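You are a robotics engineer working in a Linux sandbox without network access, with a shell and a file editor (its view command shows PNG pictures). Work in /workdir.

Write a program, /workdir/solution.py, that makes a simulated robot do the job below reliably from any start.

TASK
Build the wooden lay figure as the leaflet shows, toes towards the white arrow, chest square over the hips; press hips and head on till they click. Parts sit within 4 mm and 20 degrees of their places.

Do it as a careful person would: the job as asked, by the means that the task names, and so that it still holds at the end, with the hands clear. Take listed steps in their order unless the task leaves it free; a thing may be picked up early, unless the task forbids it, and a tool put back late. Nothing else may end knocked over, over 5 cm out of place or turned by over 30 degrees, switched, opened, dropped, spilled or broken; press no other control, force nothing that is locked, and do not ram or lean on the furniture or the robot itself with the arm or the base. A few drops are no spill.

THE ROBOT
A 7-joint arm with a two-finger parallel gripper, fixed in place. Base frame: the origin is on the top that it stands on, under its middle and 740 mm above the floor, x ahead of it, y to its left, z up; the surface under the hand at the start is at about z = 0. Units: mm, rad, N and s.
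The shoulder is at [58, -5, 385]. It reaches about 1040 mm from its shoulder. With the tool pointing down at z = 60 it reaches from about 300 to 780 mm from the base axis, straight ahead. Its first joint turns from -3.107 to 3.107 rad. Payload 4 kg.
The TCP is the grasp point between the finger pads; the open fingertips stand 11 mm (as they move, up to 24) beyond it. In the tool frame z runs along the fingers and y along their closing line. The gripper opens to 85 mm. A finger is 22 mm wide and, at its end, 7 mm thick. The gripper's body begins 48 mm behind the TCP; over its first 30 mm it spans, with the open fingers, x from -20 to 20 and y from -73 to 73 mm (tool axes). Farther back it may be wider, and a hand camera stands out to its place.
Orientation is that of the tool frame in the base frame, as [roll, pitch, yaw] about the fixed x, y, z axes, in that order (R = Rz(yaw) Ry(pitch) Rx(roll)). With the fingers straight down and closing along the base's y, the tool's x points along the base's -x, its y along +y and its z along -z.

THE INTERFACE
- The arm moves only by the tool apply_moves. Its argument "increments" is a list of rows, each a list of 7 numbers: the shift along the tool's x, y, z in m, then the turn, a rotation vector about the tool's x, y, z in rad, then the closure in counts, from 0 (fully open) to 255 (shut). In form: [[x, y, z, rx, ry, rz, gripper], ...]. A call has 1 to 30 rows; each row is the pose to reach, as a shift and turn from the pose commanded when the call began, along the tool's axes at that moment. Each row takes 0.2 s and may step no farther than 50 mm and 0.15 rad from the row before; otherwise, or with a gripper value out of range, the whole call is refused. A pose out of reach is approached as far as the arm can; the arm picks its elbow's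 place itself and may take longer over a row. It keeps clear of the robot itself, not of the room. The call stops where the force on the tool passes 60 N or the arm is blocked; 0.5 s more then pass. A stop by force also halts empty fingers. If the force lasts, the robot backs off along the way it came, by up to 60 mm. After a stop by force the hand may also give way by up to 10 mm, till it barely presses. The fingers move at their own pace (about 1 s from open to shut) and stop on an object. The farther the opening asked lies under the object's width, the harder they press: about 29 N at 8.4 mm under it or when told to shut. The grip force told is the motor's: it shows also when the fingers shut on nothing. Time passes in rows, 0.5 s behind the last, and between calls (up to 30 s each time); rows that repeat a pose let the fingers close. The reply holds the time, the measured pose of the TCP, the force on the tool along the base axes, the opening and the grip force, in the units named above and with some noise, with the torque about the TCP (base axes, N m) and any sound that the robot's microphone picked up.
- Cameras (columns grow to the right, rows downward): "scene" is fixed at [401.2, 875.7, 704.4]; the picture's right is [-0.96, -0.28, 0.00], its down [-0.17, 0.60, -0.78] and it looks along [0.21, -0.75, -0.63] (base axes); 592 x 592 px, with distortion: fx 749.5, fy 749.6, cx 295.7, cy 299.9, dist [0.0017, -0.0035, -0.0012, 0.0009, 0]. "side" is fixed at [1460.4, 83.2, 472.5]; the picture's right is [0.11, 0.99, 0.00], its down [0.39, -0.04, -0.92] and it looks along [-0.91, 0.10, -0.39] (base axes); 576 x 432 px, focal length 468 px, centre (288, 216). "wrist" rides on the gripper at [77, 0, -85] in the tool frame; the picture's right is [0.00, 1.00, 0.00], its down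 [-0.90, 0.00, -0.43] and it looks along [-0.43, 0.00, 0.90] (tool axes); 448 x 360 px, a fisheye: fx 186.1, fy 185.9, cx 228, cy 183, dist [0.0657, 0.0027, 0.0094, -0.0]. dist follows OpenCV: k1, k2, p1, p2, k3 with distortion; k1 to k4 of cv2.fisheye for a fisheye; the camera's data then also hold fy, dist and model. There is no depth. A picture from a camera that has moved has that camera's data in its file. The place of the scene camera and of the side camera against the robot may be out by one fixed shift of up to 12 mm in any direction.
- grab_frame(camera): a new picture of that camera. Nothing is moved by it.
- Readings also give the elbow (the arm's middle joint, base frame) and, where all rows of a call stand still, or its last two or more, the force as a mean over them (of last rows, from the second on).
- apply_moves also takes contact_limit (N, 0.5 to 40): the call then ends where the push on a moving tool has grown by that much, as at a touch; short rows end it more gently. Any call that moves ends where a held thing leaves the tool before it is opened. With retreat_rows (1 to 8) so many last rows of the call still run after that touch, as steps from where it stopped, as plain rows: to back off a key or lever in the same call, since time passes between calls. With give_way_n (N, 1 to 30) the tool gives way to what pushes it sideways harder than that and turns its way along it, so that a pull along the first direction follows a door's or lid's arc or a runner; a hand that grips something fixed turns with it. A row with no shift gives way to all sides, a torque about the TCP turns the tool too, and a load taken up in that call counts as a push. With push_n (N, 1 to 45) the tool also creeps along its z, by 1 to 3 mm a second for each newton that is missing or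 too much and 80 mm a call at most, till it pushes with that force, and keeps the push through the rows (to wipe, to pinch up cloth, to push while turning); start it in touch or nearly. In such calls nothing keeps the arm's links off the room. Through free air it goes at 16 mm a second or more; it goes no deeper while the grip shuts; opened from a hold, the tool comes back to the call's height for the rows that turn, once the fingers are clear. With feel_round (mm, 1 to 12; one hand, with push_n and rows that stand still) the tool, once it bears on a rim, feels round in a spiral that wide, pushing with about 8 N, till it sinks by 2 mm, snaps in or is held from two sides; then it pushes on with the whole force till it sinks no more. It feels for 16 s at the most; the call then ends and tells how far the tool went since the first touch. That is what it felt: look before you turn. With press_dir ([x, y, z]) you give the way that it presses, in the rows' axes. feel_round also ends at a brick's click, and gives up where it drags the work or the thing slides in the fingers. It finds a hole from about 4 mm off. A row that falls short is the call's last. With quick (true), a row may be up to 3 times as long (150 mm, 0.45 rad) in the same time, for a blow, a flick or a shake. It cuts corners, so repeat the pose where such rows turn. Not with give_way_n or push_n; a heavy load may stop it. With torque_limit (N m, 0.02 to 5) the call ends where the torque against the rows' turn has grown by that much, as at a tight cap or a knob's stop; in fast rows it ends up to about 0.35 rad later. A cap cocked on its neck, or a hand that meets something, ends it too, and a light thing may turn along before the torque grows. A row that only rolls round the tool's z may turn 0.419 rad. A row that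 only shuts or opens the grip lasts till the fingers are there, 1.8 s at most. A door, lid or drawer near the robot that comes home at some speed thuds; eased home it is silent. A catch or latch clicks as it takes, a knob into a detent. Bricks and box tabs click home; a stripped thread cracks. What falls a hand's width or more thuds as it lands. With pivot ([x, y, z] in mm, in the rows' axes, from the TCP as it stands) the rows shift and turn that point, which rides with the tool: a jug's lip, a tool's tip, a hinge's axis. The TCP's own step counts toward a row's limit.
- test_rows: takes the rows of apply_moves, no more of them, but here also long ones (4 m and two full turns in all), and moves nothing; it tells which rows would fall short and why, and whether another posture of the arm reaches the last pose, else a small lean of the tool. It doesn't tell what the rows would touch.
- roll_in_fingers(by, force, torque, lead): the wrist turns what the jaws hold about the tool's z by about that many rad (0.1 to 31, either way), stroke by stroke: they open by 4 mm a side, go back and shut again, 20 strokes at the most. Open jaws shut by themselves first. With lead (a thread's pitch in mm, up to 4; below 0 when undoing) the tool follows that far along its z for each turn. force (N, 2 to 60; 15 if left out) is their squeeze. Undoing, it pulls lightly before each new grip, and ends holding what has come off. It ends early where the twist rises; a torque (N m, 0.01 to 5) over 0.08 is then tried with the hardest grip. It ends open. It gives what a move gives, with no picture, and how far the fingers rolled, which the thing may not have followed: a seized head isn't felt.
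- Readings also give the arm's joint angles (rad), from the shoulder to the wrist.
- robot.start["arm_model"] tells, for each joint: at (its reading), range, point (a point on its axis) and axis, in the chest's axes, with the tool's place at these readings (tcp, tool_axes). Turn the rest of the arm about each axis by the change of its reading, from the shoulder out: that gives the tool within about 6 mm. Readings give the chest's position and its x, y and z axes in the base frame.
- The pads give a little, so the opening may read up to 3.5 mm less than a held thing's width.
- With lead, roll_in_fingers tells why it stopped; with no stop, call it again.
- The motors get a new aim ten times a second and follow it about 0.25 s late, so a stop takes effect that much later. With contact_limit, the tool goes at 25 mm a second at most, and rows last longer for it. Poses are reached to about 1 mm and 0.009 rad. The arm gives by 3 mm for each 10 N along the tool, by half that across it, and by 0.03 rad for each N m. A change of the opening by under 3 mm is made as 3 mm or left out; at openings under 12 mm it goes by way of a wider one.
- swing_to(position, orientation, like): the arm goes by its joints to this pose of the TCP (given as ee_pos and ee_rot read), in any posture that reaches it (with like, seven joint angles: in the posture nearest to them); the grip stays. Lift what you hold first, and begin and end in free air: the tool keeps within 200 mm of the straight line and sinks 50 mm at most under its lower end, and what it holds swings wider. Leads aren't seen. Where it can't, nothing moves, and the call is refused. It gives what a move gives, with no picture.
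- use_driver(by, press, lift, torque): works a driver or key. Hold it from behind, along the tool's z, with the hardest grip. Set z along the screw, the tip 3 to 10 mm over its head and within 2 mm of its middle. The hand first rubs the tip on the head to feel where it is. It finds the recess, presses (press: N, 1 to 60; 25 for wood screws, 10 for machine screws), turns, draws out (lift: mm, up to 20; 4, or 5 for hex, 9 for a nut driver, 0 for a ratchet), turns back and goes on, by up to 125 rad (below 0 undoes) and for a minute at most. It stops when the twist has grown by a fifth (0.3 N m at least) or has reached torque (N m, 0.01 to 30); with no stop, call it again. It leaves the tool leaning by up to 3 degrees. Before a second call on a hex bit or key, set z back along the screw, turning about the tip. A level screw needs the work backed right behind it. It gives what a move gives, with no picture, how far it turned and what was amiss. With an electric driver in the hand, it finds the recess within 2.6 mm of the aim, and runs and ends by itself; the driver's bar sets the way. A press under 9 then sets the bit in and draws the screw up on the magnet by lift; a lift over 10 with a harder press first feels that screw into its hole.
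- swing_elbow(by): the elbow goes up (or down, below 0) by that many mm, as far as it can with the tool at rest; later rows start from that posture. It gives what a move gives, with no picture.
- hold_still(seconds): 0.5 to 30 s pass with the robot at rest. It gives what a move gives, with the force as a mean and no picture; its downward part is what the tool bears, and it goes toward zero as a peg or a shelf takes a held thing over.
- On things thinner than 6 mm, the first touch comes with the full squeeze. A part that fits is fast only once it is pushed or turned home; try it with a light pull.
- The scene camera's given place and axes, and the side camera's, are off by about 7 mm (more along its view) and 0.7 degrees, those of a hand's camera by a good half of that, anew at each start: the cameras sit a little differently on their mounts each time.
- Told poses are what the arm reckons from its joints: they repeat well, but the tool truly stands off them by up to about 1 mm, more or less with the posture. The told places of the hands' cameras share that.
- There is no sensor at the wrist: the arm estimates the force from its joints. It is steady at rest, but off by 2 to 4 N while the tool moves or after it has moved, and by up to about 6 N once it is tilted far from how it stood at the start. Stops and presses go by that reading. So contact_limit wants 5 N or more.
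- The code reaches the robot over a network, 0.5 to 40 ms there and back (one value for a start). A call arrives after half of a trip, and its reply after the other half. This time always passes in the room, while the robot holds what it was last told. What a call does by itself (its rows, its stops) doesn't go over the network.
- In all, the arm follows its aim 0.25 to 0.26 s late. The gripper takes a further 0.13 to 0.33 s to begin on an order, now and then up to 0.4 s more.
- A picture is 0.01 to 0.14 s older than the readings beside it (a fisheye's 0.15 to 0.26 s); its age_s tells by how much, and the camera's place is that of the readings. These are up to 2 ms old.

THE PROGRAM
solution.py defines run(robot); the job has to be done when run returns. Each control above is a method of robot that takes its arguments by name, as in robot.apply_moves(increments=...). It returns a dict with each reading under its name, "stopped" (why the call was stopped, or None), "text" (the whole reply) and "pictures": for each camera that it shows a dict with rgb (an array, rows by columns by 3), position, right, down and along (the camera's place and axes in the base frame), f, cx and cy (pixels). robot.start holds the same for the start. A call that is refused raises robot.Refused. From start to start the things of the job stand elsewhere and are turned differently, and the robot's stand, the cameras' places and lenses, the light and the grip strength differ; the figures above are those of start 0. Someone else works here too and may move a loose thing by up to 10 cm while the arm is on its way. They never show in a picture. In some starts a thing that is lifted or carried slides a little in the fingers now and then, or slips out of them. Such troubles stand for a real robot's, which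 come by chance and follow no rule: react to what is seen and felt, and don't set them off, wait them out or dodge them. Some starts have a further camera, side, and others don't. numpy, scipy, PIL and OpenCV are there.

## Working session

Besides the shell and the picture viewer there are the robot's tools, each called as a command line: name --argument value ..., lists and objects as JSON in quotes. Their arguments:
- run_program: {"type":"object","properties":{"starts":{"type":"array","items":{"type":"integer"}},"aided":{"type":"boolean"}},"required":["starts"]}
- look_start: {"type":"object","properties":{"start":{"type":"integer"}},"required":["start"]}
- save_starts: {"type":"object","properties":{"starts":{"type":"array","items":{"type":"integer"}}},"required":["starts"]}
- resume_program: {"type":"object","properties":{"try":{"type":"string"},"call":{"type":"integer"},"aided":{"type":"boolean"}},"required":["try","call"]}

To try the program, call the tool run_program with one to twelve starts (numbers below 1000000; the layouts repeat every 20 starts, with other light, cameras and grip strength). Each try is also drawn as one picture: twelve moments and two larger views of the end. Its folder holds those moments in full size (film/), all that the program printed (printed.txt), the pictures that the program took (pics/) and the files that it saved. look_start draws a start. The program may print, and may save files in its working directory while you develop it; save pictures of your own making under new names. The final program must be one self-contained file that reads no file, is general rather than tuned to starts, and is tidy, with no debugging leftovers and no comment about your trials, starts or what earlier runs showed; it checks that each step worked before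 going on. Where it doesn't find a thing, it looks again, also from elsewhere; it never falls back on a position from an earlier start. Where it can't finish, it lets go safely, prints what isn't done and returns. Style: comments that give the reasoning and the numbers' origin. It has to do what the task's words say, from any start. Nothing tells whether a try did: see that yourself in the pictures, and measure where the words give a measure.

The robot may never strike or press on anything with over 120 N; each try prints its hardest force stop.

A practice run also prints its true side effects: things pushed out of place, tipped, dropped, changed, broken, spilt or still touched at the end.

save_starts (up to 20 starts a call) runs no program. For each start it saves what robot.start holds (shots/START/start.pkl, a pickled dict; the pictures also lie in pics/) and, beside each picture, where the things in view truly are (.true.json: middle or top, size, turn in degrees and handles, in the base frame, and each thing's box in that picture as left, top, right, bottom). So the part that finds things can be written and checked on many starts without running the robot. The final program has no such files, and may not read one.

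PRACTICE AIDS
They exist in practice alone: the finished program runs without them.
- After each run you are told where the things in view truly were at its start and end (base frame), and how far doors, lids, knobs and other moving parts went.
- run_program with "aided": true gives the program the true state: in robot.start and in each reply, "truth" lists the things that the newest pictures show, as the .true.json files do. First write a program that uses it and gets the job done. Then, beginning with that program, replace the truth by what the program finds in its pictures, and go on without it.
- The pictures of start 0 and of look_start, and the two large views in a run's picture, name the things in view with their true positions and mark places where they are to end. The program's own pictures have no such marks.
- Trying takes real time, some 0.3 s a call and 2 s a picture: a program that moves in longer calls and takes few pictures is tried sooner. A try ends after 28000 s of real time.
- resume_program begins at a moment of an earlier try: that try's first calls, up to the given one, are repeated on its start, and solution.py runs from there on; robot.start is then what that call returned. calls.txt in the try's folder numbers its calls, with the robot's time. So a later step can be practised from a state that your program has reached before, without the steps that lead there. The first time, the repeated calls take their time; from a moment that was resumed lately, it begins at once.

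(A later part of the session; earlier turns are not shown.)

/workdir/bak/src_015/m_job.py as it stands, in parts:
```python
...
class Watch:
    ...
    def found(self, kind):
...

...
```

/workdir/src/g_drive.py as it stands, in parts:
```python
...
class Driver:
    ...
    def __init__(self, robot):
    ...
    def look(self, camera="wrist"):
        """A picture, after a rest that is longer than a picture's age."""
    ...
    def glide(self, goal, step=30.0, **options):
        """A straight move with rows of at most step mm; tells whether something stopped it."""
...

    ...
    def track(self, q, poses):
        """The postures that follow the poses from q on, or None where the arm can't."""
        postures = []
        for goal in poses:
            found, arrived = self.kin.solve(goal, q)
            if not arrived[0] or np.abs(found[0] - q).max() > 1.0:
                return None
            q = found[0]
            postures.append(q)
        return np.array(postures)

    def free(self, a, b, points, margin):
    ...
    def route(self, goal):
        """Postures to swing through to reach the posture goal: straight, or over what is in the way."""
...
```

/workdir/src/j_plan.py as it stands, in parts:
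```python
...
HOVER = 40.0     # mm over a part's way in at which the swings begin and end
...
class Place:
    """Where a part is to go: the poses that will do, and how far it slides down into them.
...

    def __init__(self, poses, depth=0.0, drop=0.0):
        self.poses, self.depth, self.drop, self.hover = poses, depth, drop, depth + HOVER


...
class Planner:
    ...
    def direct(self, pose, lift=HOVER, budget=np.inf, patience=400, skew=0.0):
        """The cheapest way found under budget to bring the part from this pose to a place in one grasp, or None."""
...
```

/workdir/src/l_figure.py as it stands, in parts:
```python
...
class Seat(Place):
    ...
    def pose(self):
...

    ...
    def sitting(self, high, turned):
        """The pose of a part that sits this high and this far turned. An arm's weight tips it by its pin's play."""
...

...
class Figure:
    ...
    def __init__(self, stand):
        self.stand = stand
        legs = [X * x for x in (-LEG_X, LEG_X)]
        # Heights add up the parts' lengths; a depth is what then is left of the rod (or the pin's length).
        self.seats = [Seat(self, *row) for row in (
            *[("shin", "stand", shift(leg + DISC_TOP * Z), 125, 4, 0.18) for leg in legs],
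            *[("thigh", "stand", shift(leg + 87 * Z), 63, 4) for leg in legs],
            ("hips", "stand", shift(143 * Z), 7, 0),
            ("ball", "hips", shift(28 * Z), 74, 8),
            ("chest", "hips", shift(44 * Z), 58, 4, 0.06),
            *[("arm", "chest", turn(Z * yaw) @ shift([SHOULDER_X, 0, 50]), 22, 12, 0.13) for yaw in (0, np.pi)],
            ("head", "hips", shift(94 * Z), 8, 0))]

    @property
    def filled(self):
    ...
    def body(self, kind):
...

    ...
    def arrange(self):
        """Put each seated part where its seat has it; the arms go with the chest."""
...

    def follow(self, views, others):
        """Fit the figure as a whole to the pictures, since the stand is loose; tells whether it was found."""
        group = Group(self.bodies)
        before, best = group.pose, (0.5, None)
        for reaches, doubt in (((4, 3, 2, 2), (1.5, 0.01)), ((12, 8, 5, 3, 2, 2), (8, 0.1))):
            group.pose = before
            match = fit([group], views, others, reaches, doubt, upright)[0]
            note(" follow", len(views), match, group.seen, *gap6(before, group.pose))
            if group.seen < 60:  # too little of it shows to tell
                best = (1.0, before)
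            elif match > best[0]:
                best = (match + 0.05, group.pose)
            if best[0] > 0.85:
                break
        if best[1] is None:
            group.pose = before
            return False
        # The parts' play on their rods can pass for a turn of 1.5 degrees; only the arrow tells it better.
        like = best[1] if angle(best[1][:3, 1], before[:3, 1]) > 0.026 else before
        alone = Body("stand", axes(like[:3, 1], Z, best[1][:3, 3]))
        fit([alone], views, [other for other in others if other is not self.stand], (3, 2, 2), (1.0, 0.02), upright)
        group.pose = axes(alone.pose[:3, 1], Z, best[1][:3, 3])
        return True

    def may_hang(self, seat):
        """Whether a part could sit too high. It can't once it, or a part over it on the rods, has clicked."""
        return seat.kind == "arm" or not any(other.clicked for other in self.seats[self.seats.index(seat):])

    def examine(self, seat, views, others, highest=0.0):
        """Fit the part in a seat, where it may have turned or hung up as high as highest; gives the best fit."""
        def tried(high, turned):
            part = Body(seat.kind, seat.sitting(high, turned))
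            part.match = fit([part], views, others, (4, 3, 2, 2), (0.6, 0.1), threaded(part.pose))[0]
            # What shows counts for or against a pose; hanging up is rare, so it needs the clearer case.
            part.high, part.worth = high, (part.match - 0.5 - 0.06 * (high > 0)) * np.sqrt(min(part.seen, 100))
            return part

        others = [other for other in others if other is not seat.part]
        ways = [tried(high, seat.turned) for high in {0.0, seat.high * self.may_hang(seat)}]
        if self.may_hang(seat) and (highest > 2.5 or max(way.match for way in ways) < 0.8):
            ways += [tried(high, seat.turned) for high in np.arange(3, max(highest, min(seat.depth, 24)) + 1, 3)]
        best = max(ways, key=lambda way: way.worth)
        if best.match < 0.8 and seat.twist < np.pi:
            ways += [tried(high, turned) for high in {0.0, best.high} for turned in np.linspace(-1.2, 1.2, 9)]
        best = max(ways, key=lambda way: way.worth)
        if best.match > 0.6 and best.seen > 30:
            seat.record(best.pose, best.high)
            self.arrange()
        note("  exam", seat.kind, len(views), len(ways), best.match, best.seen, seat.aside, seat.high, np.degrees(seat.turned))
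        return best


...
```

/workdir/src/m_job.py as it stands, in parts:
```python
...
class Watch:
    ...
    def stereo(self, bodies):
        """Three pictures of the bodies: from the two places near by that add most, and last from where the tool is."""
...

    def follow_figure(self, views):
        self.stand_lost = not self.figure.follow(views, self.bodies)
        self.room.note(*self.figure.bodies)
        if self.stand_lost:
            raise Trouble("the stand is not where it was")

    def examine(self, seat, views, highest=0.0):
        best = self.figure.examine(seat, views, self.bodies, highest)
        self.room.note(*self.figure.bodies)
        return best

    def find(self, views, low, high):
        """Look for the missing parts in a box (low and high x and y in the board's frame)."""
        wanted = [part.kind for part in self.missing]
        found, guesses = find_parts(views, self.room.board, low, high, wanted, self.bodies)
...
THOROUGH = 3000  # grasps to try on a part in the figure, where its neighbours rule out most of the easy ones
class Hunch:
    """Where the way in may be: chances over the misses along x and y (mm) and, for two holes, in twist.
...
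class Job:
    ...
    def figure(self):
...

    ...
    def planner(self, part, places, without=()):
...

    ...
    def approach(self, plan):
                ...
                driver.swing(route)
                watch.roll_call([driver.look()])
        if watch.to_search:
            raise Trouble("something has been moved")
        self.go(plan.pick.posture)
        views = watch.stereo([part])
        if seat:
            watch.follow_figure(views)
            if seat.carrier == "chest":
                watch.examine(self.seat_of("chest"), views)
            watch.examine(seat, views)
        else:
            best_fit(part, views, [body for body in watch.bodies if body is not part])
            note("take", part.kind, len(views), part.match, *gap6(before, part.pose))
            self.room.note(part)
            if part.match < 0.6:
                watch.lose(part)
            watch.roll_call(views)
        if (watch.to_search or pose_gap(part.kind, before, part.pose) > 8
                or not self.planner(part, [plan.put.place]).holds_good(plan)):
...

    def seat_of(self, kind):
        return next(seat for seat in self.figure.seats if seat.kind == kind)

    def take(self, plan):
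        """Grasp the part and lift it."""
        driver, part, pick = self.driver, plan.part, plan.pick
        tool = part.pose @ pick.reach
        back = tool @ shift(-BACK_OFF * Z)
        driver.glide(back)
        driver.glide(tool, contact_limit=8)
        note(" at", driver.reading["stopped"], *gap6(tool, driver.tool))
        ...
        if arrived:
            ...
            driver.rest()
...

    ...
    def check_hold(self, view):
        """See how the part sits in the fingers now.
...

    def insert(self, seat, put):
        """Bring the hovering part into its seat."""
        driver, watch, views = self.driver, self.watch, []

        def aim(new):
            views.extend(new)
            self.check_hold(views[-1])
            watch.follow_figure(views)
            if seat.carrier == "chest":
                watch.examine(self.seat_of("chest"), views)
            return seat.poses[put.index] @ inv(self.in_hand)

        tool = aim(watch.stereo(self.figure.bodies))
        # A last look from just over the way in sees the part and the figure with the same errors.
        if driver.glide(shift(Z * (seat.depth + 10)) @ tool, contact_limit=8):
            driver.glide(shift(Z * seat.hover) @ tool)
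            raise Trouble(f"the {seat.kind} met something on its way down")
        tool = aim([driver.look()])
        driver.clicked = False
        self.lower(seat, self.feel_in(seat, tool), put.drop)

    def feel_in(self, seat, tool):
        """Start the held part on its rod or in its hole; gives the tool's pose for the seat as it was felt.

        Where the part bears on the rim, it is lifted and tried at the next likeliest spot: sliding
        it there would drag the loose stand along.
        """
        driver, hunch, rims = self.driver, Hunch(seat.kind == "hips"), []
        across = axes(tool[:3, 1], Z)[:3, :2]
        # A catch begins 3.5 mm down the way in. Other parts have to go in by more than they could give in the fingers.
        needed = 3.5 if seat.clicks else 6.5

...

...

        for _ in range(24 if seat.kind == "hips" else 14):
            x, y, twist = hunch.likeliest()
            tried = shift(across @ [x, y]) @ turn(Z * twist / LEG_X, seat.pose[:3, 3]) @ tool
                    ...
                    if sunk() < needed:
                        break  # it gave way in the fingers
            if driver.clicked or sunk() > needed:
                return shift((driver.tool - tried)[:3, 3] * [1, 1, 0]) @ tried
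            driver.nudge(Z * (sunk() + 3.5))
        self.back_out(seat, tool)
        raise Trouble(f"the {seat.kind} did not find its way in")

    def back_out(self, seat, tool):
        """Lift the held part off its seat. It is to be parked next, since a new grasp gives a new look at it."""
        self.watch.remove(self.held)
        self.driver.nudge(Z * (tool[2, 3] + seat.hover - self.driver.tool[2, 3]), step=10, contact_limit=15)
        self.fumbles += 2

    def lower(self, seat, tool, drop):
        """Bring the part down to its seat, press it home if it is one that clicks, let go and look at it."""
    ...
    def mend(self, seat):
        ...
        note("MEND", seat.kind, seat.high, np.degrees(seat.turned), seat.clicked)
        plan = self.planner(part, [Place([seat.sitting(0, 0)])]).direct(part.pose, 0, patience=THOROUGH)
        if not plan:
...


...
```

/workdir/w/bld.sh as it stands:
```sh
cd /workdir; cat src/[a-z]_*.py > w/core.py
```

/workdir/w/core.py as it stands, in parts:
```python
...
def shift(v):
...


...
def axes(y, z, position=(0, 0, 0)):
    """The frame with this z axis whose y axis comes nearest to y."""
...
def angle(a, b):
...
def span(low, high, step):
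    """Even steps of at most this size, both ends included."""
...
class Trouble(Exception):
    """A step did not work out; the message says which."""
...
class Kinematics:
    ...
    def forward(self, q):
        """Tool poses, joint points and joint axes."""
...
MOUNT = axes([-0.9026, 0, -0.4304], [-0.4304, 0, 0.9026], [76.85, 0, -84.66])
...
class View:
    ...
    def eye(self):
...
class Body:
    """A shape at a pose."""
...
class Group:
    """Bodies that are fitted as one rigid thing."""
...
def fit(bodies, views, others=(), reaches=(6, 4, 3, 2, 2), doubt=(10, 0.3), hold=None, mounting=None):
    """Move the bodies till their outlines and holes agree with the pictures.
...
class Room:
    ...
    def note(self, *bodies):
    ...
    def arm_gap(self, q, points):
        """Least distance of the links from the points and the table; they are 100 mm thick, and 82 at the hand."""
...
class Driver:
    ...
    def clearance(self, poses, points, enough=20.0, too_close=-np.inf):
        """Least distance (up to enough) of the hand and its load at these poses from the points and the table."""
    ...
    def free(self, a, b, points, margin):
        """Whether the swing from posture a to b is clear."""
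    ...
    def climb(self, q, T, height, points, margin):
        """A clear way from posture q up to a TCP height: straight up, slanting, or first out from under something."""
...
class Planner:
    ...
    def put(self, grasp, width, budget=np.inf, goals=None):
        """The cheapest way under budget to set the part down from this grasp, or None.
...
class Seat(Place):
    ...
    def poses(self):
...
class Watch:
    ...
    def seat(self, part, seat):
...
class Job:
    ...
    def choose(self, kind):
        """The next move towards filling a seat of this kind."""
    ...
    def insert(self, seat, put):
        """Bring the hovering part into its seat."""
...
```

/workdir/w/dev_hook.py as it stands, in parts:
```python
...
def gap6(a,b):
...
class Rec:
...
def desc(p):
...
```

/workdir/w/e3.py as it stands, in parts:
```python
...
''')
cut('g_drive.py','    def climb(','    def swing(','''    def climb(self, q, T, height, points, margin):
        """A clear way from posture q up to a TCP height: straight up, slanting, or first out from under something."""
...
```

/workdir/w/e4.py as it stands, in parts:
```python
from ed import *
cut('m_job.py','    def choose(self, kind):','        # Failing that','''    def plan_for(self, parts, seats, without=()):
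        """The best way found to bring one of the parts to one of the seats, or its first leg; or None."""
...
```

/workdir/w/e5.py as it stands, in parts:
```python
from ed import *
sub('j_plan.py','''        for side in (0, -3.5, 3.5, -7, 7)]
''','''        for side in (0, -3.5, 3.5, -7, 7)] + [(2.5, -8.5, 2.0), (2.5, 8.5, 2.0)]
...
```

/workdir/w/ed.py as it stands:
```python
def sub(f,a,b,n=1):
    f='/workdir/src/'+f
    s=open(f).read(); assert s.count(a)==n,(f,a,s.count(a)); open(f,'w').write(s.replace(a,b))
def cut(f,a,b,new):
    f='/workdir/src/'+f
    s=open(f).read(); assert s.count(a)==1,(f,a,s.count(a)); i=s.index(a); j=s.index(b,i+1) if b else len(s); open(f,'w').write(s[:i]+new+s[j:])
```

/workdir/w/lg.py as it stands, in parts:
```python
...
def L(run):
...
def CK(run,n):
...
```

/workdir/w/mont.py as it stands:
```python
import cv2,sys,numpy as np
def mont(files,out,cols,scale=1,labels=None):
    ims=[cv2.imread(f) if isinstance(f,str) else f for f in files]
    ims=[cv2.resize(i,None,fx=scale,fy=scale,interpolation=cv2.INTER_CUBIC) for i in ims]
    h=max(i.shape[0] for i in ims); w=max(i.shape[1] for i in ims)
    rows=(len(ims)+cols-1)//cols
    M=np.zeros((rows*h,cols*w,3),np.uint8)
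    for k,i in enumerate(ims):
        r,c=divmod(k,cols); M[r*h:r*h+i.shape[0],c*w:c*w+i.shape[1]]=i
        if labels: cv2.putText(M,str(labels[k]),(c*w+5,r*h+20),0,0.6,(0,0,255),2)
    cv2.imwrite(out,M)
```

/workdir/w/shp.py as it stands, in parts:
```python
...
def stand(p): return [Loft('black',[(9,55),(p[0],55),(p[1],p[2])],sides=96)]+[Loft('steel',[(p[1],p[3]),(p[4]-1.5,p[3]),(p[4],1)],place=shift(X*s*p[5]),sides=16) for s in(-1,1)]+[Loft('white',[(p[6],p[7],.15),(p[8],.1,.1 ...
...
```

```bash
cd /workdir/w; export OMP_NUM_THREADS=1 OPENBLAS_NUM_THREADS=1; ls ../runs/027_start114/ck*; cat > t1.py <<'E'
from lg import *
Rec.me=type('R',(),{'n':0})()
j0=CK('027_start114',520); j=CK('027_start114',544)
p=j0.choose('arm'); print(desc(p), p.put.posture, p.pick.posture)
d=j.driver; print(d.joints, d.load is not None)
goal=p.put.posture
points=d.room.points(); ends=np.array([d.joints,goal]); poses=d.kin.forward(ends)[0]
print(poses[:,:3,3]); 
margins=[min(d.CLEAR,0.7*d.clearance(T,points)) for T in poses]; print(margins)
for height in sorted({*(poses[:, 2, 3].max() + 40, poses[:, 2, 3].min() + 60), 200, 290, 380, 470}):
    legs=[d.climb(q,T,height,points,m) for q,T,m in zip(ends,poses,margins)]
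    print(height,[l and len(l) for l in legs], all(legs) and d.free(legs[0][-1],legs[1][-1],points,min(d.CLEAR,1.4*max(margins))))
    if all(legs):
        q=np.linspace(legs[0][-1],legs[1][-1],30); T=d.kin.forward(q)[0]
        print('   zmin',T[:,2,3].min().round(),'arm',d.room.arm_gap(q,points).round(1),[(getattr(k,'kind',k),round(d.clearance(T,c),1)) for k,c in d.room.clouds.items() if d.clearance(T,c)<12])
E
python t1.py | cut -c1-220
```

```text
../runs/027_start114/ck115.pkl
../runs/027_start114/ck166.pkl
../runs/027_start114/ck216.pkl
../runs/027_start114/ck266.pkl
../runs/027_start114/ck325.pkl
../runs/027_start114/ck374.pkl
../runs/027_start114/ck426.pkl
../runs/027_start114/ck490.pkl
../runs/027_start114/ck520.pkl
../runs/027_start114/ck544.pkl
../runs/027_start114/ck548.pkl
../runs/027_start114/ck550.pkl
../runs/027_start114/ck566.pkl
../runs/027_start114/ck584.pkl
../runs/027_start114/ck62.pkl
../runs/027_start114/ck620.pkl
../runs/027_start114/ck634.pkl
../runs/027_start114/ck689.pkl
../runs/027_start114/ck720.pkl
../runs/027_start114/ck786.pkl
c3.7(1.9 1.8) L58,30 d12 o40-28 [ 0.51  0.77  0.    0.98 -0.25  1.86 -0.5 ] [-0.52  1.58 -0.98  1.68  0.06  0.32  1.81]
[-0.45  1.57 -1.01  1.68  0.12  0.28  1.72] True
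[[519.   330.66  71.44]
 [430.31 290.45 363.58]]
[10.0, 10.0]
131.43861027332747 [2, 1] False
   zmin 89.0 arm 99.4 [('robot', np.float64(2.5)), ('holder', np.float64(2.5)), ('pins', np.float64(2.5)), ('stand', np.float64(0.9)), ('leaflet', np.float64(2.5)), ('rim', np.float64(2.5)), ('cloth', np.float64(2.5)), (
200 [2, 1] False
   zmin 145.0 arm 100.5 [('hips', np.float64(4.6)), ('ball', np.float64(7.8)), ('chest', np.float64(-2.7))]
290 [2, 1] False
   zmin 217.0 arm 123.3 [('hips', np.float64(7.7)), ('ball', np.float64(3.9)), ('chest', np.float64(-4.8))]
380 [2, 2] False
   zmin 289.0 arm 123.1 [('hips', np.float64(10.2)), ('chest', np.float64(-4.5))]
403.5818381143541 [2, 2] False
   zmin 313.0 arm 123.1 [('hips', np.float64(-0.8)), ('chest', np.float64(-5.0)), ('arm', np.float64(4.3))]
470 [2, None] False
```

```bash
cd /workdir/w; export OMP_NUM_THREADS=1 OPENBLAS_NUM_THREADS=1; cat > p1.py <<'E'
from ed import *
cut('l_figure.py','    def follow(self, views, others):','    def may_hang','''    def located(self, bodies, views, others):
        """The stand's pose where these bodies of the figure are fitted to the pictures as one, or None."""
        group = Group(bodies)
        before, best = group.pose, (0.5, None)
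        for reaches, doubt in (((4, 3, 2, 2), (1.5, 0.01)), ((12, 8, 5, 3, 2, 2), (8, 0.1))):
            match = fit([group], views, others, reaches, doubt, upright)[0]
            note(" follow", len(bodies), len(views), match, group.seen, *gap6(before, group.pose))
            if group.seen < 60:  # too little of it shows to tell
                best = (1.0, before)
            elif match > best[0]:
                best = (match + 0.05, group.pose)
            group.pose = before
            if best[0] > 0.85:
                break
        return best[1]

    def follow(self, views, others):
        """Fit the figure as a whole to the pictures, since the stand is loose; tells whether it was found."""
        whole = lower = self.located(self.bodies, views, others)
        # The chest turns freely and takes the arms along, so they have no say in how the stand is turned.
        below = [body for body in self.bodies if body.kind not in ("chest", "arm")]
        if len(below) < len(self.bodies):
            lower = self.located(below, views, others)
        if whole is None and lower is None:
            return False
        place, forward = (lower if whole is None else whole)[:3, 3], self.stand.pose[:3, 1]
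        # The parts' play on their rods can pass for a turn of 1.5 degrees; only the arrow tells it better.
        if lower is not None and angle(lower[:3, 1], forward) > 0.026:
            forward = lower[:3, 1]
        alone = Body("stand", axes(forward, Z, place))
        fit([alone], views, [other for other in others if other is not self.stand], (3, 2, 2), (1.0, 0.02), upright)
        Group(self.bodies).pose = axes(alone.pose[:3, 1], Z, place)
        return True

''')
cut('l_figure.py','''        if best.match < 0.8 and seat.twist < np.pi:''','''        best = max(ways, key=lambda way: way.worth)
        if best.match > 0.6''','''        if seat.twist < np.pi:
            # A fit finds a turn from 0.1 rad off. A wrong turn can match 85%, so the nearer ones are always tried.
            far = 0.4 if best.match > 0.85 else 1.2
            ways += [tried(high, turned) for high in {0.0, best.high} for turned in span(-far, far, 0.2)]
''')
E
python p1.py; sh bld.sh; python - <<'E'
import os; os.chdir('/workdir/w')
import sys; sys.path.insert(0,'.')
from lg import *
D=L('027_start117')
for n,_,_,r in D['log'][-3:]:
    for t in r.get('truth',[]): print(n,t)
E
```

```text
1008 {'name': 'figure shin', 'centre': [475.0, 285.0, 56.0], 'size': [18.0, 39.0, 62.0], 'yaw': 104.0, 'tilt': 0, 'foot_top_z': [25.0, 87.0]}
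1008 {'name': 'figure thigh', 'centre': [465.0, 283.0, 115.0], 'size': [22.0, 22.0, 56.0], 'yaw': -11.0, 'tilt': 0, 'foot_top_z': [87.0, 143.0]}
1008 {'name': 'figure shin', 'centre': [475.0, 257.0, 56.0], 'size': [18.0, 39.0, 62.0], 'yaw': 91.0, 'tilt': 0, 'foot_top_z': [25.0, 87.0]}
1008 {'name': 'figure thigh', 'centre': [466.0, 257.0, 115.0], 'size': [22.0, 22.0, 56.0], 'yaw': -170.0, 'tilt': 0, 'foot_top_z': [87.0, 143.0]}
1008 {'name': 'figure waist ball', 'centre': [466.0, 270.0, 179.0], 'size': [27.0, 27.0, 16.0], 'yaw': 144.0, 'tilt': 0, 'foot_top_z': [171.0, 187.0]}
1008 {'name': 'figure chest', 'centre': [465.0, 270.0, 212.0], 'size': [58.0, 35.0, 50.0], 'yaw': -92.0, 'tilt': 0, 'foot_top_z': [187.0, 237.0]}
1008 {'name': 'figure arm', 'centre': [466.0, 299.0, 196.0], 'size': [31.0, 14.0, 106.0], 'yaw': 92.0, 'tilt': 2, 'foot_top_z': [143.0, 250.0]}
1008 {'name': 'figure arm', 'centre': [464.0, 240.0, 196.0], 'size': [31.0, 14.0, 106.0], 'yaw': -92.0, 'tilt': 2, 'foot_top_z': [143.0, 250.0]}
1008 {'name': 'figure hips', 'centre': [465.0, 270.0, 194.0], 'size': [52.0, 31.0, 102.0], 'yaw': -92.0, 'tilt': 0, 'foot_top_z': [143.0, 246.0]}
1008 {'name': 'figure head', 'centre': [465.0, 270.0, 260.0], 'size': [28.0, 28.0, 43.0], 'yaw': -75.0, 'tilt': 2, 'foot_top_z': [238.0, 282.0]}
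1008 {'name': 'figure stand', 'centre': [465.0, 270.0, 80.0], 'size': [110.0, 110.0, 141.0], 'yaw': 90.0, 'tilt': 0, 'foot_top_z': [9.0, 150.0]}
1008 {'name': 'lay figure board', 'centre': [485.0, 270.0, 55.0], 'size': [640.0, 270.0, 109.0], 'yaw': 90.0, 'tilt': 0, 'foot_top_z': [0.0, 109.0]}
1008 {'name': 'lay figure leaflet', 'centre': [169.0, 387.0, 133.0], 'size': [420.0, 193.0, 265.0], 'yaw': 92.0, 'tilt': 0, 'foot_top_z': [0.0, 265.0]}
1008 {'name': 'yellow t-shirt', 'centre': [314.0, -201.0, 32.0], 'corners': [[411.0, -128.0, 4.0], [316.0, -97.0, 11.0], [200.0, -251.0, 12.0], [294.0, -311.0, 6.0]], 'top_z': 108.0, 'own_corners': [[300.0, -116.0, 2.0], [318.0, -193.0, 1.0], [216.0, -249.0, 1.0], [388.0, -144.0, 1.0]], 'lies_open': 0.21, 'neck': [286.0, -291.0, 2.0]}
1009 {'name': 'figure shin', 'centre': [475.0, 285.0, 56.0], 'size': [18.0, 39.0, 62.0], 'yaw': 104.0, 'tilt': 0, 'foot_top_z': [25.0, 87.0]}
1009 {'name': 'figure thigh', 'centre': [465.0, 283.0, 115.0], 'size': [22.0, 22.0, 56.0], 'yaw': -11.0, 'tilt': 0, 'foot_top_z': [87.0, 143.0]}
1009 {'name': 'figure shin', 'centre': [475.0, 257.0, 56.0], 'size': [18.0, 39.0, 62.0], 'yaw': 91.0, 'tilt': 0, 'foot_top_z': [25.0, 87.0]}
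1009 {'name': 'figure thigh', 'centre': [466.0, 257.0, 115.0], 'size': [22.0, 22.0, 56.0], 'yaw': -170.0, 'tilt': 0, 'foot_top_z': [87.0, 143.0]}
1009 {'name': 'figure waist ball', 'centre': [466.0, 270.0, 179.0], 'size': [27.0, 27.0, 16.0], 'yaw': 144.0, 'tilt': 0, 'foot_top_z': [171.0, 187.0]}
1009 {'name': 'figure chest', 'centre': [465.0, 270.0, 212.0], 'size': [58.0, 35.0, 50.0], 'yaw': -92.0, 'tilt': 0, 'foot_top_z': [187.0, 237.0]}
1009 {'name': 'figure arm', 'centre': [466.0, 299.0, 196.0], 'size': [31.0, 14.0, 106.0], 'yaw': 92.0, 'tilt': 2, 'foot_top_z': [143.0, 250.0]}
1009 {'name': 'figure arm', 'centre': [464.0, 240.0, 196.0], 'size': [31.0, 14.0, 106.0], 'yaw': -92.0, 'tilt': 2, 'foot_top_z': [143.0, 250.0]}
1009 {'name': 'figure hips', 'centre': [465.0, 270.0, 194.0], 'size': [52.0, 31.0, 102.0], 'yaw': -92.0, 'tilt': 0, 'foot_top_z': [143.0, 246.0]}
1009 {'name': 'figure head', 'centre': [465.0, 270.0, 260.0], 'size': [28.0, 28.0, 43.0], 'yaw': -75.0, 'tilt': 2, 'foot_top_z': [238.0, 282.0]}
1009 {'name': 'figure stand', 'centre': [465.0, 270.0, 80.0], 'size': [110.0, 110.0, 141.0], 'yaw': 90.0, 'tilt': 0, 'foot_top_z': [9.0, 150.0]}
1009 {'name': 'lay figure board', 'centre': [485.0, 270.0, 55.0], 'size': [640.0, 270.0, 109.0], 'yaw': 90.0, 'tilt': 0, 'foot_top_z': [0.0, 109.0]}
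1009 {'name': 'lay figure leaflet', 'centre': [169.0, 387.0, 133.0], 'size': [420.0, 193.0, 265.0], 'yaw': 92.0, 'tilt': 0, 'foot_top_z': [0.0, 265.0]}
1009 {'name': 'yellow t-shirt', 'centre': [314.0, -201.0, 32.0], 'corners': [[411.0, -128.0, 4.0], [316.0, -97.0, 11.0], [200.0, -251.0, 12.0], [294.0, -311.0, 6.0]], 'top_z': 108.0, 'own_corners': [[300.0, -116.0, 2.0], [318.0, -193.0, 1.0], [216.0, -249.0, 1.0], [388.0, -144.0, 1.0]], 'lies_open': 0.21, 'neck': [286.0, -291.0, 2.0]}
1010 {'name': 'figure shin', 'centre': [475.0, 285.0, 56.0], 'size': [18.0, 39.0, 62.0], 'yaw': 104.0, 'tilt': 0, 'foot_top_z': [25.0, 87.0]}
1010 {'name': 'figure thigh', 'centre': [465.0, 283.0, 115.0], 'size': [22.0, 22.0, 56.0], 'yaw': -11.0, 'tilt': 0, 'foot_top_z': [87.0, 143.0]}
1010 {'name': 'figure shin', 'centre': [475.0, 257.0, 56.0], 'size': [18.0, 39.0, 62.0], 'yaw': 91.0, 'tilt': 0, 'foot_top_z': [25.0, 87.0]}
1010 {'name': 'figure thigh', 'centre': [466.0, 257.0, 115.0], 'size': [22.0, 22.0, 56.0], 'yaw': -170.0, 'tilt': 0, 'foot_top_z': [87.0, 143.0]}
1010 {'name': 'figure waist ball', 'centre': [466.0, 270.0, 179.0], 'size': [27.0, 27.0, 16.0], 'yaw': 144.0, 'tilt': 0, 'foot_top_z': [171.0, 187.0]}
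1010 {'name': 'figure chest', 'centre': [465.0, 270.0, 212.0], 'size': [58.0, 35.0, 50.0], 'yaw': -92.0, 'tilt': 0, 'foot_top_z': [187.0, 237.0]}
1010 {'name': 'figure arm', 'centre': [466.0, 299.0, 196.0], 'size': [31.0, 14.0, 106.0], 'yaw': 92.0, 'tilt': 2, 'foot_top_z': [143.0, 250.0]}
1010 {'name': 'figure arm', 'centre': [464.0, 240.0, 196.0], 'size': [31.0, 14.0, 106.0], 'yaw': -92.0, 'tilt': 2, 'foot_top_z': [143.0, 250.0]}
1010 {'name': 'figure hips', 'centre': [465.0, 270.0, 194.0], 'size': [52.0, 31.0, 102.0], 'yaw': -92.0, 'tilt': 0, 'foot_top_z': [143.0, 246.0]}
1010 {'name': 'figure head', 'centre': [465.0, 270.0, 260.0], 'size': [28.0, 28.0, 43.0], 'yaw': -75.0, 'tilt': 2, 'foot_top_z': [238.0, 282.0]}
1010 {'name': 'figure stand', 'centre': [465.0, 270.0, 80.0], 'size': [110.0, 110.0, 141.0], 'yaw': 90.0, 'tilt': 0, 'foot_top_z': [9.0, 150.0]}
1010 {'name': 'lay figure board', 'centre': [485.0, 270.0, 55.0], 'size': [640.0, 270.0, 109.0], 'yaw': 90.0, 'tilt': 0, 'foot_top_z': [0.0, 109.0]}
```

```bash
cd /workdir/w; export OMP_NUM_THREADS=1 OPENBLAS_NUM_THREADS=1; cat > p2.py <<'E'
from ed import *
cut('m_job.py','    def follow_figure(self, views):','    def examine','''    def follow_figure(self, views):
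        """See where the figure stands and how its chest is turned; after a turn, the place is found once more."""
        chest = self.figure.chest
        for _ in range(2):
            self.stand_lost, turned = not self.figure.follow(views, self.bodies), chest.turned
            self.room.note(*self.figure.bodies)
            if self.stand_lost:
                raise Trouble("the stand is not where it was")
            if chest.part:
                self.examine(chest, views)
            if abs(chest.turned - turned) < chest.twist:
                return

''')
sub('m_job.py','''            if seat.carrier == "chest":
                watch.examine(self.seat_of("chest"), views)
            watch.examine(seat, views)
''','''            watch.examine(seat, views)
''')
cut('m_job.py','    def seat_of(self, kind):','    def take(self','')
sub('l_figure.py','''            ("head", "hips", shift(94 * Z), 8, 0))]
''','''            ("head", "hips", shift(94 * Z), 8, 0))]
        self.chest = next(seat for seat in self.seats if seat.kind == "chest")
''')
cut('m_job.py','    def insert(self, seat, put):','    def feel_in','''    def insert(self, seat, put):
        """Bring the hovering part into its seat. Misses shift the stand and turn the chest, so it is aimed anew."""
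        driver, hunch = self.driver, Hunch(seat.kind == "hips")
        for _ in range(4):
            tool = self.take_aim(seat, put.index)
            felt = self.feel_in(seat, tool, hunch)
            if felt is not None:
                self.lower(seat, felt, put.drop)
                return
            driver.glide(shift(Z * seat.hover) @ tool, contact_limit=15)
        raise self.back_out(seat, tool, "did not find its way in")

    def take_aim(self, seat, index):
        """Measure the hovering part and the figure together; gives the tool's pose with the part in its seat."""
        driver, watch, views = self.driver, self.watch, []

        def aim(new):
            views.extend(new)
            self.check_hold(views[-1])
            watch.follow_figure(views)
            return seat.poses[index] @ inv(self.in_hand)

        tool = aim(watch.stereo(self.figure.bodies))
        # A last look from just over the way in sees the part and the figure with the same errors.
        if driver.glide(shift(Z * (seat.depth + 10)) @ tool, contact_limit=8):
            driver.glide(shift(Z * seat.hover) @ tool)
            raise Trouble(f"the {seat.kind} met something on its way down")
        return aim([driver.look()])

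''')
sub('m_job.py','''    def feel_in(self, seat, tool):
        """Start the held part on its rod or in its hole; gives the tool's pose for the seat as it was felt.
''','''    def feel_in(self, seat, tool, hunch):
        """Start the held part on its rod or in its hole; gives the tool's pose for the seat as it was felt, or None.
''')
sub('m_job.py','''        driver, hunch, rims = self.driver, Hunch(seat.kind == "hips"), []
''','''        driver, rims = self.driver, []
        driver.clicked = False
''')
sub('m_job.py','''        for _ in range(24 if seat.kind == "hips" else 14):
''','''        for _ in range(2 if seat.carrier == "chest" else 6):
''')
sub('m_job.py','''                        break  # it gave way in the fingers
''','''                        raise self.back_out(seat, tool, "gave way in the fingers")
''')
sub('m_job.py','''        self.back_out(seat, tool)
        raise Trouble(f"the {seat.kind} did not find its way in")

    def back_out(self, seat, tool):
        """Lift the held part off its seat. It is to be parked next, since a new grasp gives a new look at it."""
''','''        return None

    def back_out(self, seat, tool, why):
        """Lift the held part off its seat, and give the Trouble. It is to be parked, since a new grasp may do better."""
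''')
sub('m_job.py','''        self.fumbles += 2
''','''        self.fumbles += 2
        return Trouble(f"the {seat.kind} {why}")
''')
sub('m_job.py','''                self.back_out(seat, tool)
                raise Trouble(f"the {seat.kind} did not click")
''','''                raise self.back_out(seat, tool, "did not click")
''')
sub('m_job.py','''[Place([seat.sitting(0, 0)])]''','''[Place([seat.sitting(0, 0)], hover=0)]''')
sub('j_plan.py','''    def __init__(self, poses, depth=0.0, drop=0.0):
        self.poses, self.depth, self.drop, self.hover = poses, depth, drop, depth + HOVER
''','''    def __init__(self, poses, drop=0.0, hover=HOVER):
        self.poses, self.depth, self.drop, self.hover = poses, 0.0, drop, hover
''')
sub('g_drive.py','''        for height in sorted({*(poses[:, 2, 3].max() + 40, poses[:, 2, 3].min() + 60), 200, 290, 380, 470}):
            legs = [self.climb(q, T, height, points, margin) for q, T, margin in zip(ends, poses, margins)]
            if all(legs) and self.free(legs[0][-1], legs[1][-1], points, min(self.CLEAR, 1.4 * max(margins))):
                return legs[0][1:] + legs[1][::-1]
        return None
''','''        crossings, margin = [], min(self.CLEAR, 1.4 * max(margins))
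        for height in sorted({*(poses[:, 2, 3].max() + 40, poses[:, 2, 3].min() + 60), 200, 290, 380, 470}):
            up, down = (self.climb(q, T, height, points, own) for q, T, own in zip(ends, poses, margins))
            if up and down:
                if self.free(up[-1], down[-1], points, margin):
                    return up[1:] + down[::-1]
                crossings.insert(0, (up, down))
        # A swing that folds the wrist over dips on its way; leaning the shoulder back at half way lifts it.
        for lean, (up, down) in itertools.product((0.2, 0.4, 0.7), crossings):
            over = (up[-1] + down[-1]) / 2 - lean * np.eye(7)[1]
            if self.free(up[-1], over, points, margin) and self.free(over, down[-1], points, margin):
                return up[1:] + [over] + down[::-1]
        return None
''')
E
python p2.py; sh bld.sh; grep -n "Place(" ../src/*.py | cut -c1-160
cat >> lg.py <<'E'
def fix(j):
    f=j.figure; f.chest=next(s for s in f.seats if s.kind=='chest')
    for m in j.driver.mountings.values():
        if not hasattr(m,'place'): m.place,m.count=MOUNT,0
    return j
E
cat > t2.py <<'E'
from lg import *
import glob
os.chdir('/tmp')
for run in sys.argv[1:]:
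    j=fix(L(run)['job']); d=j.driver; out=[]
    for seat in j.figure.seats:
        if seat.twist<3 and seat.part:
            keep=seat.turned; seat.turned=0.25; j.figure.arrange(); j.room.note(*j.figure.bodies)
            t=time.time(); p=j.planner(seat.part,[Place([seat.sitting(0,0)],hover=0)]).direct(seat.part.pose,0,patience=THOROUGH)
            r=None
            if p:
                d.reading=dict(d.reading,gripper_width=p.pick.opening); r=d.route(p.pick.posture)
            out.append('%s %s r%s %.0fs'%(seat.kind,desc(p),r and len(r),time.time()-t))
            seat.turned=keep; j.figure.arrange(); j.room.note(*j.figure.bodies)
    print(run,' | '.join(out),flush=True)
E
python t2.py 027_start117 027_start114 027_start115 025_start103 025_start106 018_start80 018_start83 018_start84 2>&1 | cut -c1-330
```

```text
../src/j_plan.py:340:                leg = Planner(self.driver, self.part, [Place([poses[k]])], self.unrest)
../src/m_job.py:337:                    plan = self.planner(part, [Place(spots, drop=drop)], without).direct(part.pose, skew=skew)
../src/m_job.py:476:                put = self.planner(part, [Place(spots, drop=12)]).put(inv(self.in_hand), self.grip_width)
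../src/m_job.py:626:        plan = self.planner(part, [Place([seat.sitting(0, 0)], hover=0)]).direct(part.pose, 0, patience=THOROUGH)
027_start117 shin c1.1(0.6 0.5) L60,60 d0 o30-18 r2 2s | shin c2.1(1.4 0.7) L59,60 d0 o30-18 r2 3s | chest c1.3(0.9 0.4) L37,37 d0 o47-35 r2 3s | arm c1.0(0.7 0.3) L9,9 d0 o26-14 r1 4s | arm c1.1(0.9 0.2) L39,39 d0 o24-12 r2 3s
027_start114 shin c0.9(0.4 0.5) L60,60 d0 o30-18 r2 2s | shin c1.6(0.9 0.7) L52,52 d0 o30-18 r2 3s | chest c1.2(0.8 0.4) L37,37 d0 o47-35 r1 3s | arm c0.7(0.6 0.2) L2,2 d0 o26-14 r2 4s | arm c1.2(0.9 0.4) L39,39 d0 o24-12 r2 4s
027_start115 shin c0.9(0.5 0.4) L60,60 d0 o30-18 r2 2s | shin c2.0(1.4 0.6) L52,52 d0 o30-18 r2 4s | chest c1.2(1.0 0.2) L37,37 d0 o47-35 r2 2s | arm c0.7(0.6 0.1) L2,2 d0 o26-14 r2 4s | arm c1.0(0.9 0.2) L39,39 d0 o24-12 r2 4s
025_start103 shin c0.9(0.5 0.4) L60,60 d0 o30-18 r2 2s | shin c2.0(1.4 0.6) L52,52 d0 o30-18 r2 3s | chest c1.3(0.7 0.6) L37,37 d0 o47-35 r2 2s | arm c0.7(0.5 0.1) L2,2 d0 o26-14 r2 4s | arm c1.0(0.9 0.2) L39,39 d0 o24-12 r2 4s
025_start106 shin c1.0(0.6 0.4) L60,60 d0 o30-18 r2 2s | shin c2.0(1.2 0.8) L60,60 d0 o30-18 r2 3s | chest c1.2(0.7 0.5) L37,37 d0 o47-35 r2 3s | arm c0.7(0.6 0.1) L2,2 d0 o26-14 r2 4s | arm c1.1(0.9 0.2) L39,39 d0 o24-12 r2 4s
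018_start80 shin c1.9(1.2 0.7) L52,52 d0 o30-18 r3 3s | shin c1.7(0.5 1.2) L60,60 d0 o30-18 r2 2s | chest c1.2(0.9 0.3) L37,37 d0 o47-35 r2 2s | arm c1.1(0.8 0.3) L39,39 d0 o24-12 r2 4s | arm c0.6(0.5 0.1) L2,2 d0 o26-14 r2 4s
018_start83 shin c0.8(0.4 0.4) L60,60 d0 o30-18 r2 2s | shin c1.9(1.4 0.6) L52,52 d0 o30-18 r2 3s | chest c1.2(0.7 0.5) L45,45 d0 o47-35 r2 2s | arm c0.7(0.6 0.1) L2,2 d0 o26-14 r2 4s | arm c1.1(0.9 0.2) L39,39 d0 o24-12 r2 4s
018_start84 shin c2.0(1.3 0.8) L60,60 d0 o30-18 r3 3s | shin c1.8(0.5 1.3) L60,60 d0 o30-18 r2 3s | chest c1.1(0.8 0.2) L37,37 d0 o47-35 r2 2s | arm c1.1(0.8 0.3) L39,39 d0 o24-12 r2 4s | arm c0.7(0.6 0.1) L2,2 d0 o26-14 r2 4s
```

```bash
cd /workdir/w; export OMP_NUM_THREADS=1 OPENBLAS_NUM_THREADS=1; cat > bx.py <<'E'
# perturbed-belief benchmark of follow + examine against the truth
from lg import *
import glob
os.chdir('/tmp')
def note(*a): pass
import lg; lg.note=note
def yaw(T): return np.degrees(np.arctan2(T[1,0],T[0,0]))
def wrap(a,m=360): return (a+m/2)%m-m/2
def tr(D,n,body):
    name='figure '+body.kind
    for k in range(n,n-12,-1):
        c=[t for t in D['R'].get(k,{}).get('truth',[]) if t['name']==name and np.linalg.norm(np.array(t['centre'])-body.middle)<(14 if body.kind!='stand' else 90)]
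        if c: return min(c,key=lambda t:np.linalg.norm(np.array(t['centre'])-body.middle))
def err(D,n,seat):
    t=tr(D,n,Body(seat.kind,seat.pose))
    return np.nan if not t else wrap(yaw(seat.part.pose)-t['yaw'],180 if seat.kind=='chest' else 360)
def cases(run):
    for l in open(f'/workdir/runs/{run}/notes.txt'):
        w=l.split()
        if len(w)>2 and w[1]=='seated' and w[2] in('shin','chest','arm','head'): yield int(w[0]),w[2],int(w[3])
        if len(w)>2 and w[1]=='REVIEW': yield int(w[0]),'review',int(w[2])
if __name__=='__main__':
  rng=np.random.default_rng(1)
  for run in sorted(os.path.basename(d) for a in sys.argv[1:] for d in glob.glob('/workdir/runs/'+a+'*')):
    D=L(run); end=D['job']
    for n,kind,k in cases(run):
        j=fix(CK(run,n+1) if os.path.exists(f'/workdir/runs/{run}/ck{n}.pkl') else copy.deepcopy(end) if False else L(run)['job']); w=j.watch; f=j.figure
        views=[D['V'][m] for m in sorted(m for m in D['V'] if m<=n)[-k:]]
        state=[(s.turned,s.aside,s.high) for s in f.seats]; pose=f.stand.pose
        if kind=='review': seats=[s for s in f.filled if s.twist<3]
        else:
            c=[s for s in f.filled if s.kind==kind]
            if not c: continue
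            seats=[min(c,key=lambda s:abs(inv(views[-1].tool)[:3]@np.append(s.part.middle,1))[:2].sum())]
        out=[];t=time.time()
        for amp in (0,0.15,0.4):
            f.stand.pose=pose
            for s,st in zip(f.seats,state): s.turned,s.aside,s.high=st
            for s in {*seats,*[f.chest]*bool(f.chest.part)}:
                if s.twist<3: s.turned+=amp*rng.choice([-1,1])
            f.arrange()
            try:
                for _ in range(1+(kind=='review')):
                    w.follow_figure(views); bs=[w.examine(s,views) for s in seats]
            except Trouble: out.append('LOST'); continue
            ts=tr(D,n,f.stand)
            out.append('st%+.0f '%(wrap(yaw(f.stand.pose)-ts['yaw']) if ts else np.nan)+' '.join('%s%+.0f%s'%(s.kind[:2],err(D,n,s),'' if s.high<2.5 else 'H%d'%s.high) for s in dict.fromkeys([f.chest]*bool(f.chest.part)+seats) if s.twist<3))
        print(run[4:],n,kind,' | '.join(out),'%.0fs'%((time.time()-t)/3),flush=True)
E
(python bx.py 027 025 > o1.txt 2>&1 &) ; timeout 560 python bx.py 018_start95 018_start93 018_start88 018_start80 > o2.txt 2>&1; cat o1.txt o2.txt
```

```text
start103 117 shin st+0 sh+0 | st-0 sh+0 | st-0 sh+0 1s
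start103 167 shin st-0 sh+0 | st-0 sh+0 | st-0 sh+0 1s
start103 462 chest st-1 ch-0 | st-1 ch-0 | st-1 ch-0 3s
start103 549 arm st-1 ch-1 ar+0 | st-0 ch+1 ar+0 | st-1 ch+0 ar+0 3s
start103 627 arm st+0 ch+0 ar-0 | st+0 ch+0 ar-0 | st+0 ch+0 ar-0 3s
start103 678 arm st-0 ch-3 ar-3 | st-0 ch+3 ar-2 | st-0 ch-2 ar-3 3s
start103 748 head st-0 ch+1 | st-0 ch-2 | st-0 ch-1 3s
start103 776 review st-1 ch-1 sh+1 sh-1 ar-1 ar-0 | st-1 ch-1 sh+3 sh-0 ar-1 ar-1 | st-1 ch-1 sh+1 sh-1 ar-1 ar+0 22s
start106 113 shin st-0 sh-1 | st-0 sh-1 | st-0 sh+1 1s
start106 164 shin st-1 sh-2 | st-1 sh-2 | st-1 sh+0 1s
start106 477 chest st-0 ch-0 | st-0 ch-0 | st-0 ch-0 3s
start106 590 arm st-0 ch+0 ar+1 | st-0 ch-1 ar+2 | st-0 ch+1 ar+1 2s
start106 701 arm st-1 ch+3 ar-3 | st-1 ch+1 ar-3 | st-1 ch+0 ar-3 3s
start106 766 head st-0 ch+1 | st-0 ch+2 | st-0 ch-0 2s
start106 794 review st-0 ch+1 sh-0 sh-3 ar-0 ar-2 | st-0 ch+1 sh-0 sh-3 ar+0 ar-2 | st-0 ch+1 sh-0 sh-3 ar+0 ar-1 15s
start114 115 shin st-0 sh-1 | st-0 sh-1 | st-0 sh-1 1s
start114 166 shin st+0 sh-2 | st+0 sh-3 | st+0 sh-3 0s
start114 426 chest st+0 ch-0 | st+0 ch-0 | st+0 ch-0 3s
start114 490 arm st-0 ch+1 ar-1 | st-0 ch+1 ar-2 | st-0 ch+0 ar-0 3s
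start114 689 arm st+0 ch+0 ar-0 | st+0 ch-0 ar-0 | st+0 ch+3 ar-1 3s
start114 720 chest st+0 ch+0 | st+0 ch+1 | st+0 ch+0 4s
start114 786 head st+0 ch-1 | st+0 ch+0 | st+0 ch-1 2s
start114 822 review st-0 ch+1 sh-1 sh-0 ar-1 ar+2 | st-0 ch+1 sh-0 sh+0 ar-1 ar+2 | st-0 ch+1 sh-1 sh+0 ar-1 ar+2 17s
start115 114 shin st-0 sh-0 | st-0 sh+0 | st-0 sh+0 1s
start115 168 shin st-0 sh+1 | st-0 sh+2 | st-0 sh+0 1s
start115 430 chest st-0 ch+0 | st-0 ch+0 | st-0 ch+0 3s
start115 481 arm st+0 ch+0 ar-2 | st+0 ch+0 ar-2 | st+0 ch+1 ar-1 3s
start115 529 arm st+0 ch-0 ar+1 | st+0 ch-0 ar-0 | st+0 ch-0 ar+0 3s
start115 653 arm st+0 ch-0 ar-2 | st+0 ch-0 ar-1 | st+0 ch+1 ar-3 3s
start115 714 head st+0 ch+1 | st+0 ch+1 | st+0 ch+3 2s
start115 743 review st+0 ch-0 sh+2 sh-0 ar-0 ar+0 | st+0 ch-0 sh+2 sh-0 ar-0 ar-2 | st+0 ch+1 sh+1 sh-0 ar-0 ar-2 16s
start117 114 shin st-0 sh+4 | st-0 sh+3 | st-0 sh+4 1s
start117 166 shin st-0 sh-0 | st-0 sh-0 | st-0 sh-0 1s
start117 501 chest st-0 ch+0 | st-0 ch-0 | st-0 ch-0 3s
start117 730 arm st-1 ch+1 ar-1 | st-1 ch+2 ar-2 | st-1 ch+1 ar-2 2s
start117 830 arm st+0 ch+0 ar+1 | st+0 ch+0 ar+1 | st+0 ch+0 ar+1 3s
start117 911 arm st-0 ch-1 ar+1 | st-0 ch-3 ar+2 | st-0 ch-1 ar+0 3s
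start80 113 shin st-1 sh+2 | st-1 sh+2 | st-1 sh+2 1s
start80 197 shin st+0 sh+1 | st+0 sh+0 | st+0 sh+0 1s
start80 462 review st-0 sh+2 sh+1 | st-0 sh+2 sh-1 | st-0 sh+3 sh-1 4s
start80 512 chest st+0 ch+0 | st+0 ch+0 | st+0 ch+0 3s
start80 592 arm st-0 ch-1 ar+0 | st-0 ch-2 ar+2 | st-0 ch-3 ar+2 3s
start80 641 arm st+0 ch-1 ar+2 | st+0 ch-3 ar+1 | st-0 ch+0 ar+1 3s
start80 701 head st-0 ch+1 | st-0 ch-2 | st-0 ch+0 3s
start80 726 review st+0 ch+0 sh+0 sh-0 ar+0 ar-1 | st+0 ch+0 sh+0 sh-0 ar+0 ar-1 | st+0 ch-0 sh+0 sh-1 ar+1 ar-1 15s
start88 112 shin st-1 sh-1 | st-1 sh-1 | st-1 sh-2 0s
start88 162 shin st-0 sh+1 | st-0 sh+0 | st-0 sh+1 1s
start88 487 chest st-0 ch-0 | st-0 ch-0 | st-0 ch-0 3s
start88 575 arm st-0 ch+1 ar-2 | st-0 ch-2 ar+1 | st-0 ch-3 ar+1 3s
start88 823 arm st-1 ch+1 ar+0 | st-1 ch+2 ar-1 | st-1 ch-2 ar+0 3s
start88 906 head st-0 ch-1 | st+0 ch-1 | st+0 ch-1 2s
start88 937 review st-0 ch-0 sh+1 sh+0 ar-2 ar+1 | st-0 ch-0 sh+1 sh-1 ar-2 ar+1 | st-0 ch-0 sh+2 sh+0 ar-2 ar+1 14s
start88 967 arm st-0 ch-1 ar+1 | st-0 ch-0 ar+2 | st-0 ch+24 ar+0 3s
start88 993 review st-0 ch-1 sh+0 sh-4 ar-2 ar+3 | st-0 ch-1 sh+0 sh-2 ar-2 ar+3 | st-0 ch+5 sh+0 sh-4 ar-3 ar+1 16s
start93 113 shin st-0 sh+3 | st-0 sh+3 | st-0 sh+2 1s
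start93 195 shin st+0 sh+0 | st+0 sh-1 | st+0 sh-0 1s
start93 511 chest st+0 ch-1 | st+0 ch-1 | st+0 ch-1 2s
start93 582 arm st+1 ch+1 ar-0 | st+1 ch-1 ar+0 | st+0 ch+1 ar-1 2s
start93 642 arm st-0 ch+0 ar-2 | st+0 ch-0 ar-2 | st+0 ch-0 ar-2 2s
start93 729 arm st-0 ch+2 ar-1 | st-0 ch-1 ar+0 | st-0 ch+0 ar+1 2s
start93 788 head st+0 ch-1 | st+0 ch-9 | st+0 ch+2 2s
start93 813 review st+0 ch+1 sh+5 sh-1 ar-1 ar+0 | st+0 ch+2 sh+1 sh+0 ar-1 ar+0 | st+0 ch+1 sh+1 sh-1 ar-1 ar+0 15s
start95 115 shin st-0 sh+1 | st-0 sh+1 | st-0 sh+1 1s
start95 169 shin st-1 sh+0 | st-1 sh+0 | st-1 sh+0 1s
start95 435 chest st-0 ch+0 | st+0 ch+0 | st+0 ch+0 2s
start95 604 arm st-0 ch-1 ar+0 | st-0 ch+2 ar-1 | st-0 ch+1 ar+1 2s
start95 634 chest st-0 ch-0 | st-0 ch-0 | st-0 ch-0 3s
start95 684 arm st+0 ch-1 ar-1 | st+0 ch-1 ar-2 | st+0 ch-1 ar-2 3s
start95 765 arm st+0 ch+1 ar-0 | st+0 ch+2 ar-2 | st-0 ch-0 ar+1 3s
start95 830 head st-0 ch+1 | st-0 ch+1 | st-0 ch+21 2s
start95 858 review st-0 ch+1 sh+0 sh+0 ar+2 ar-2 | st-0 ch+2 sh+0 sh+2 ar+2 ar-2 | st-0 ch+1 sh+0 sh+2 ar+1 ar-2 17s
```

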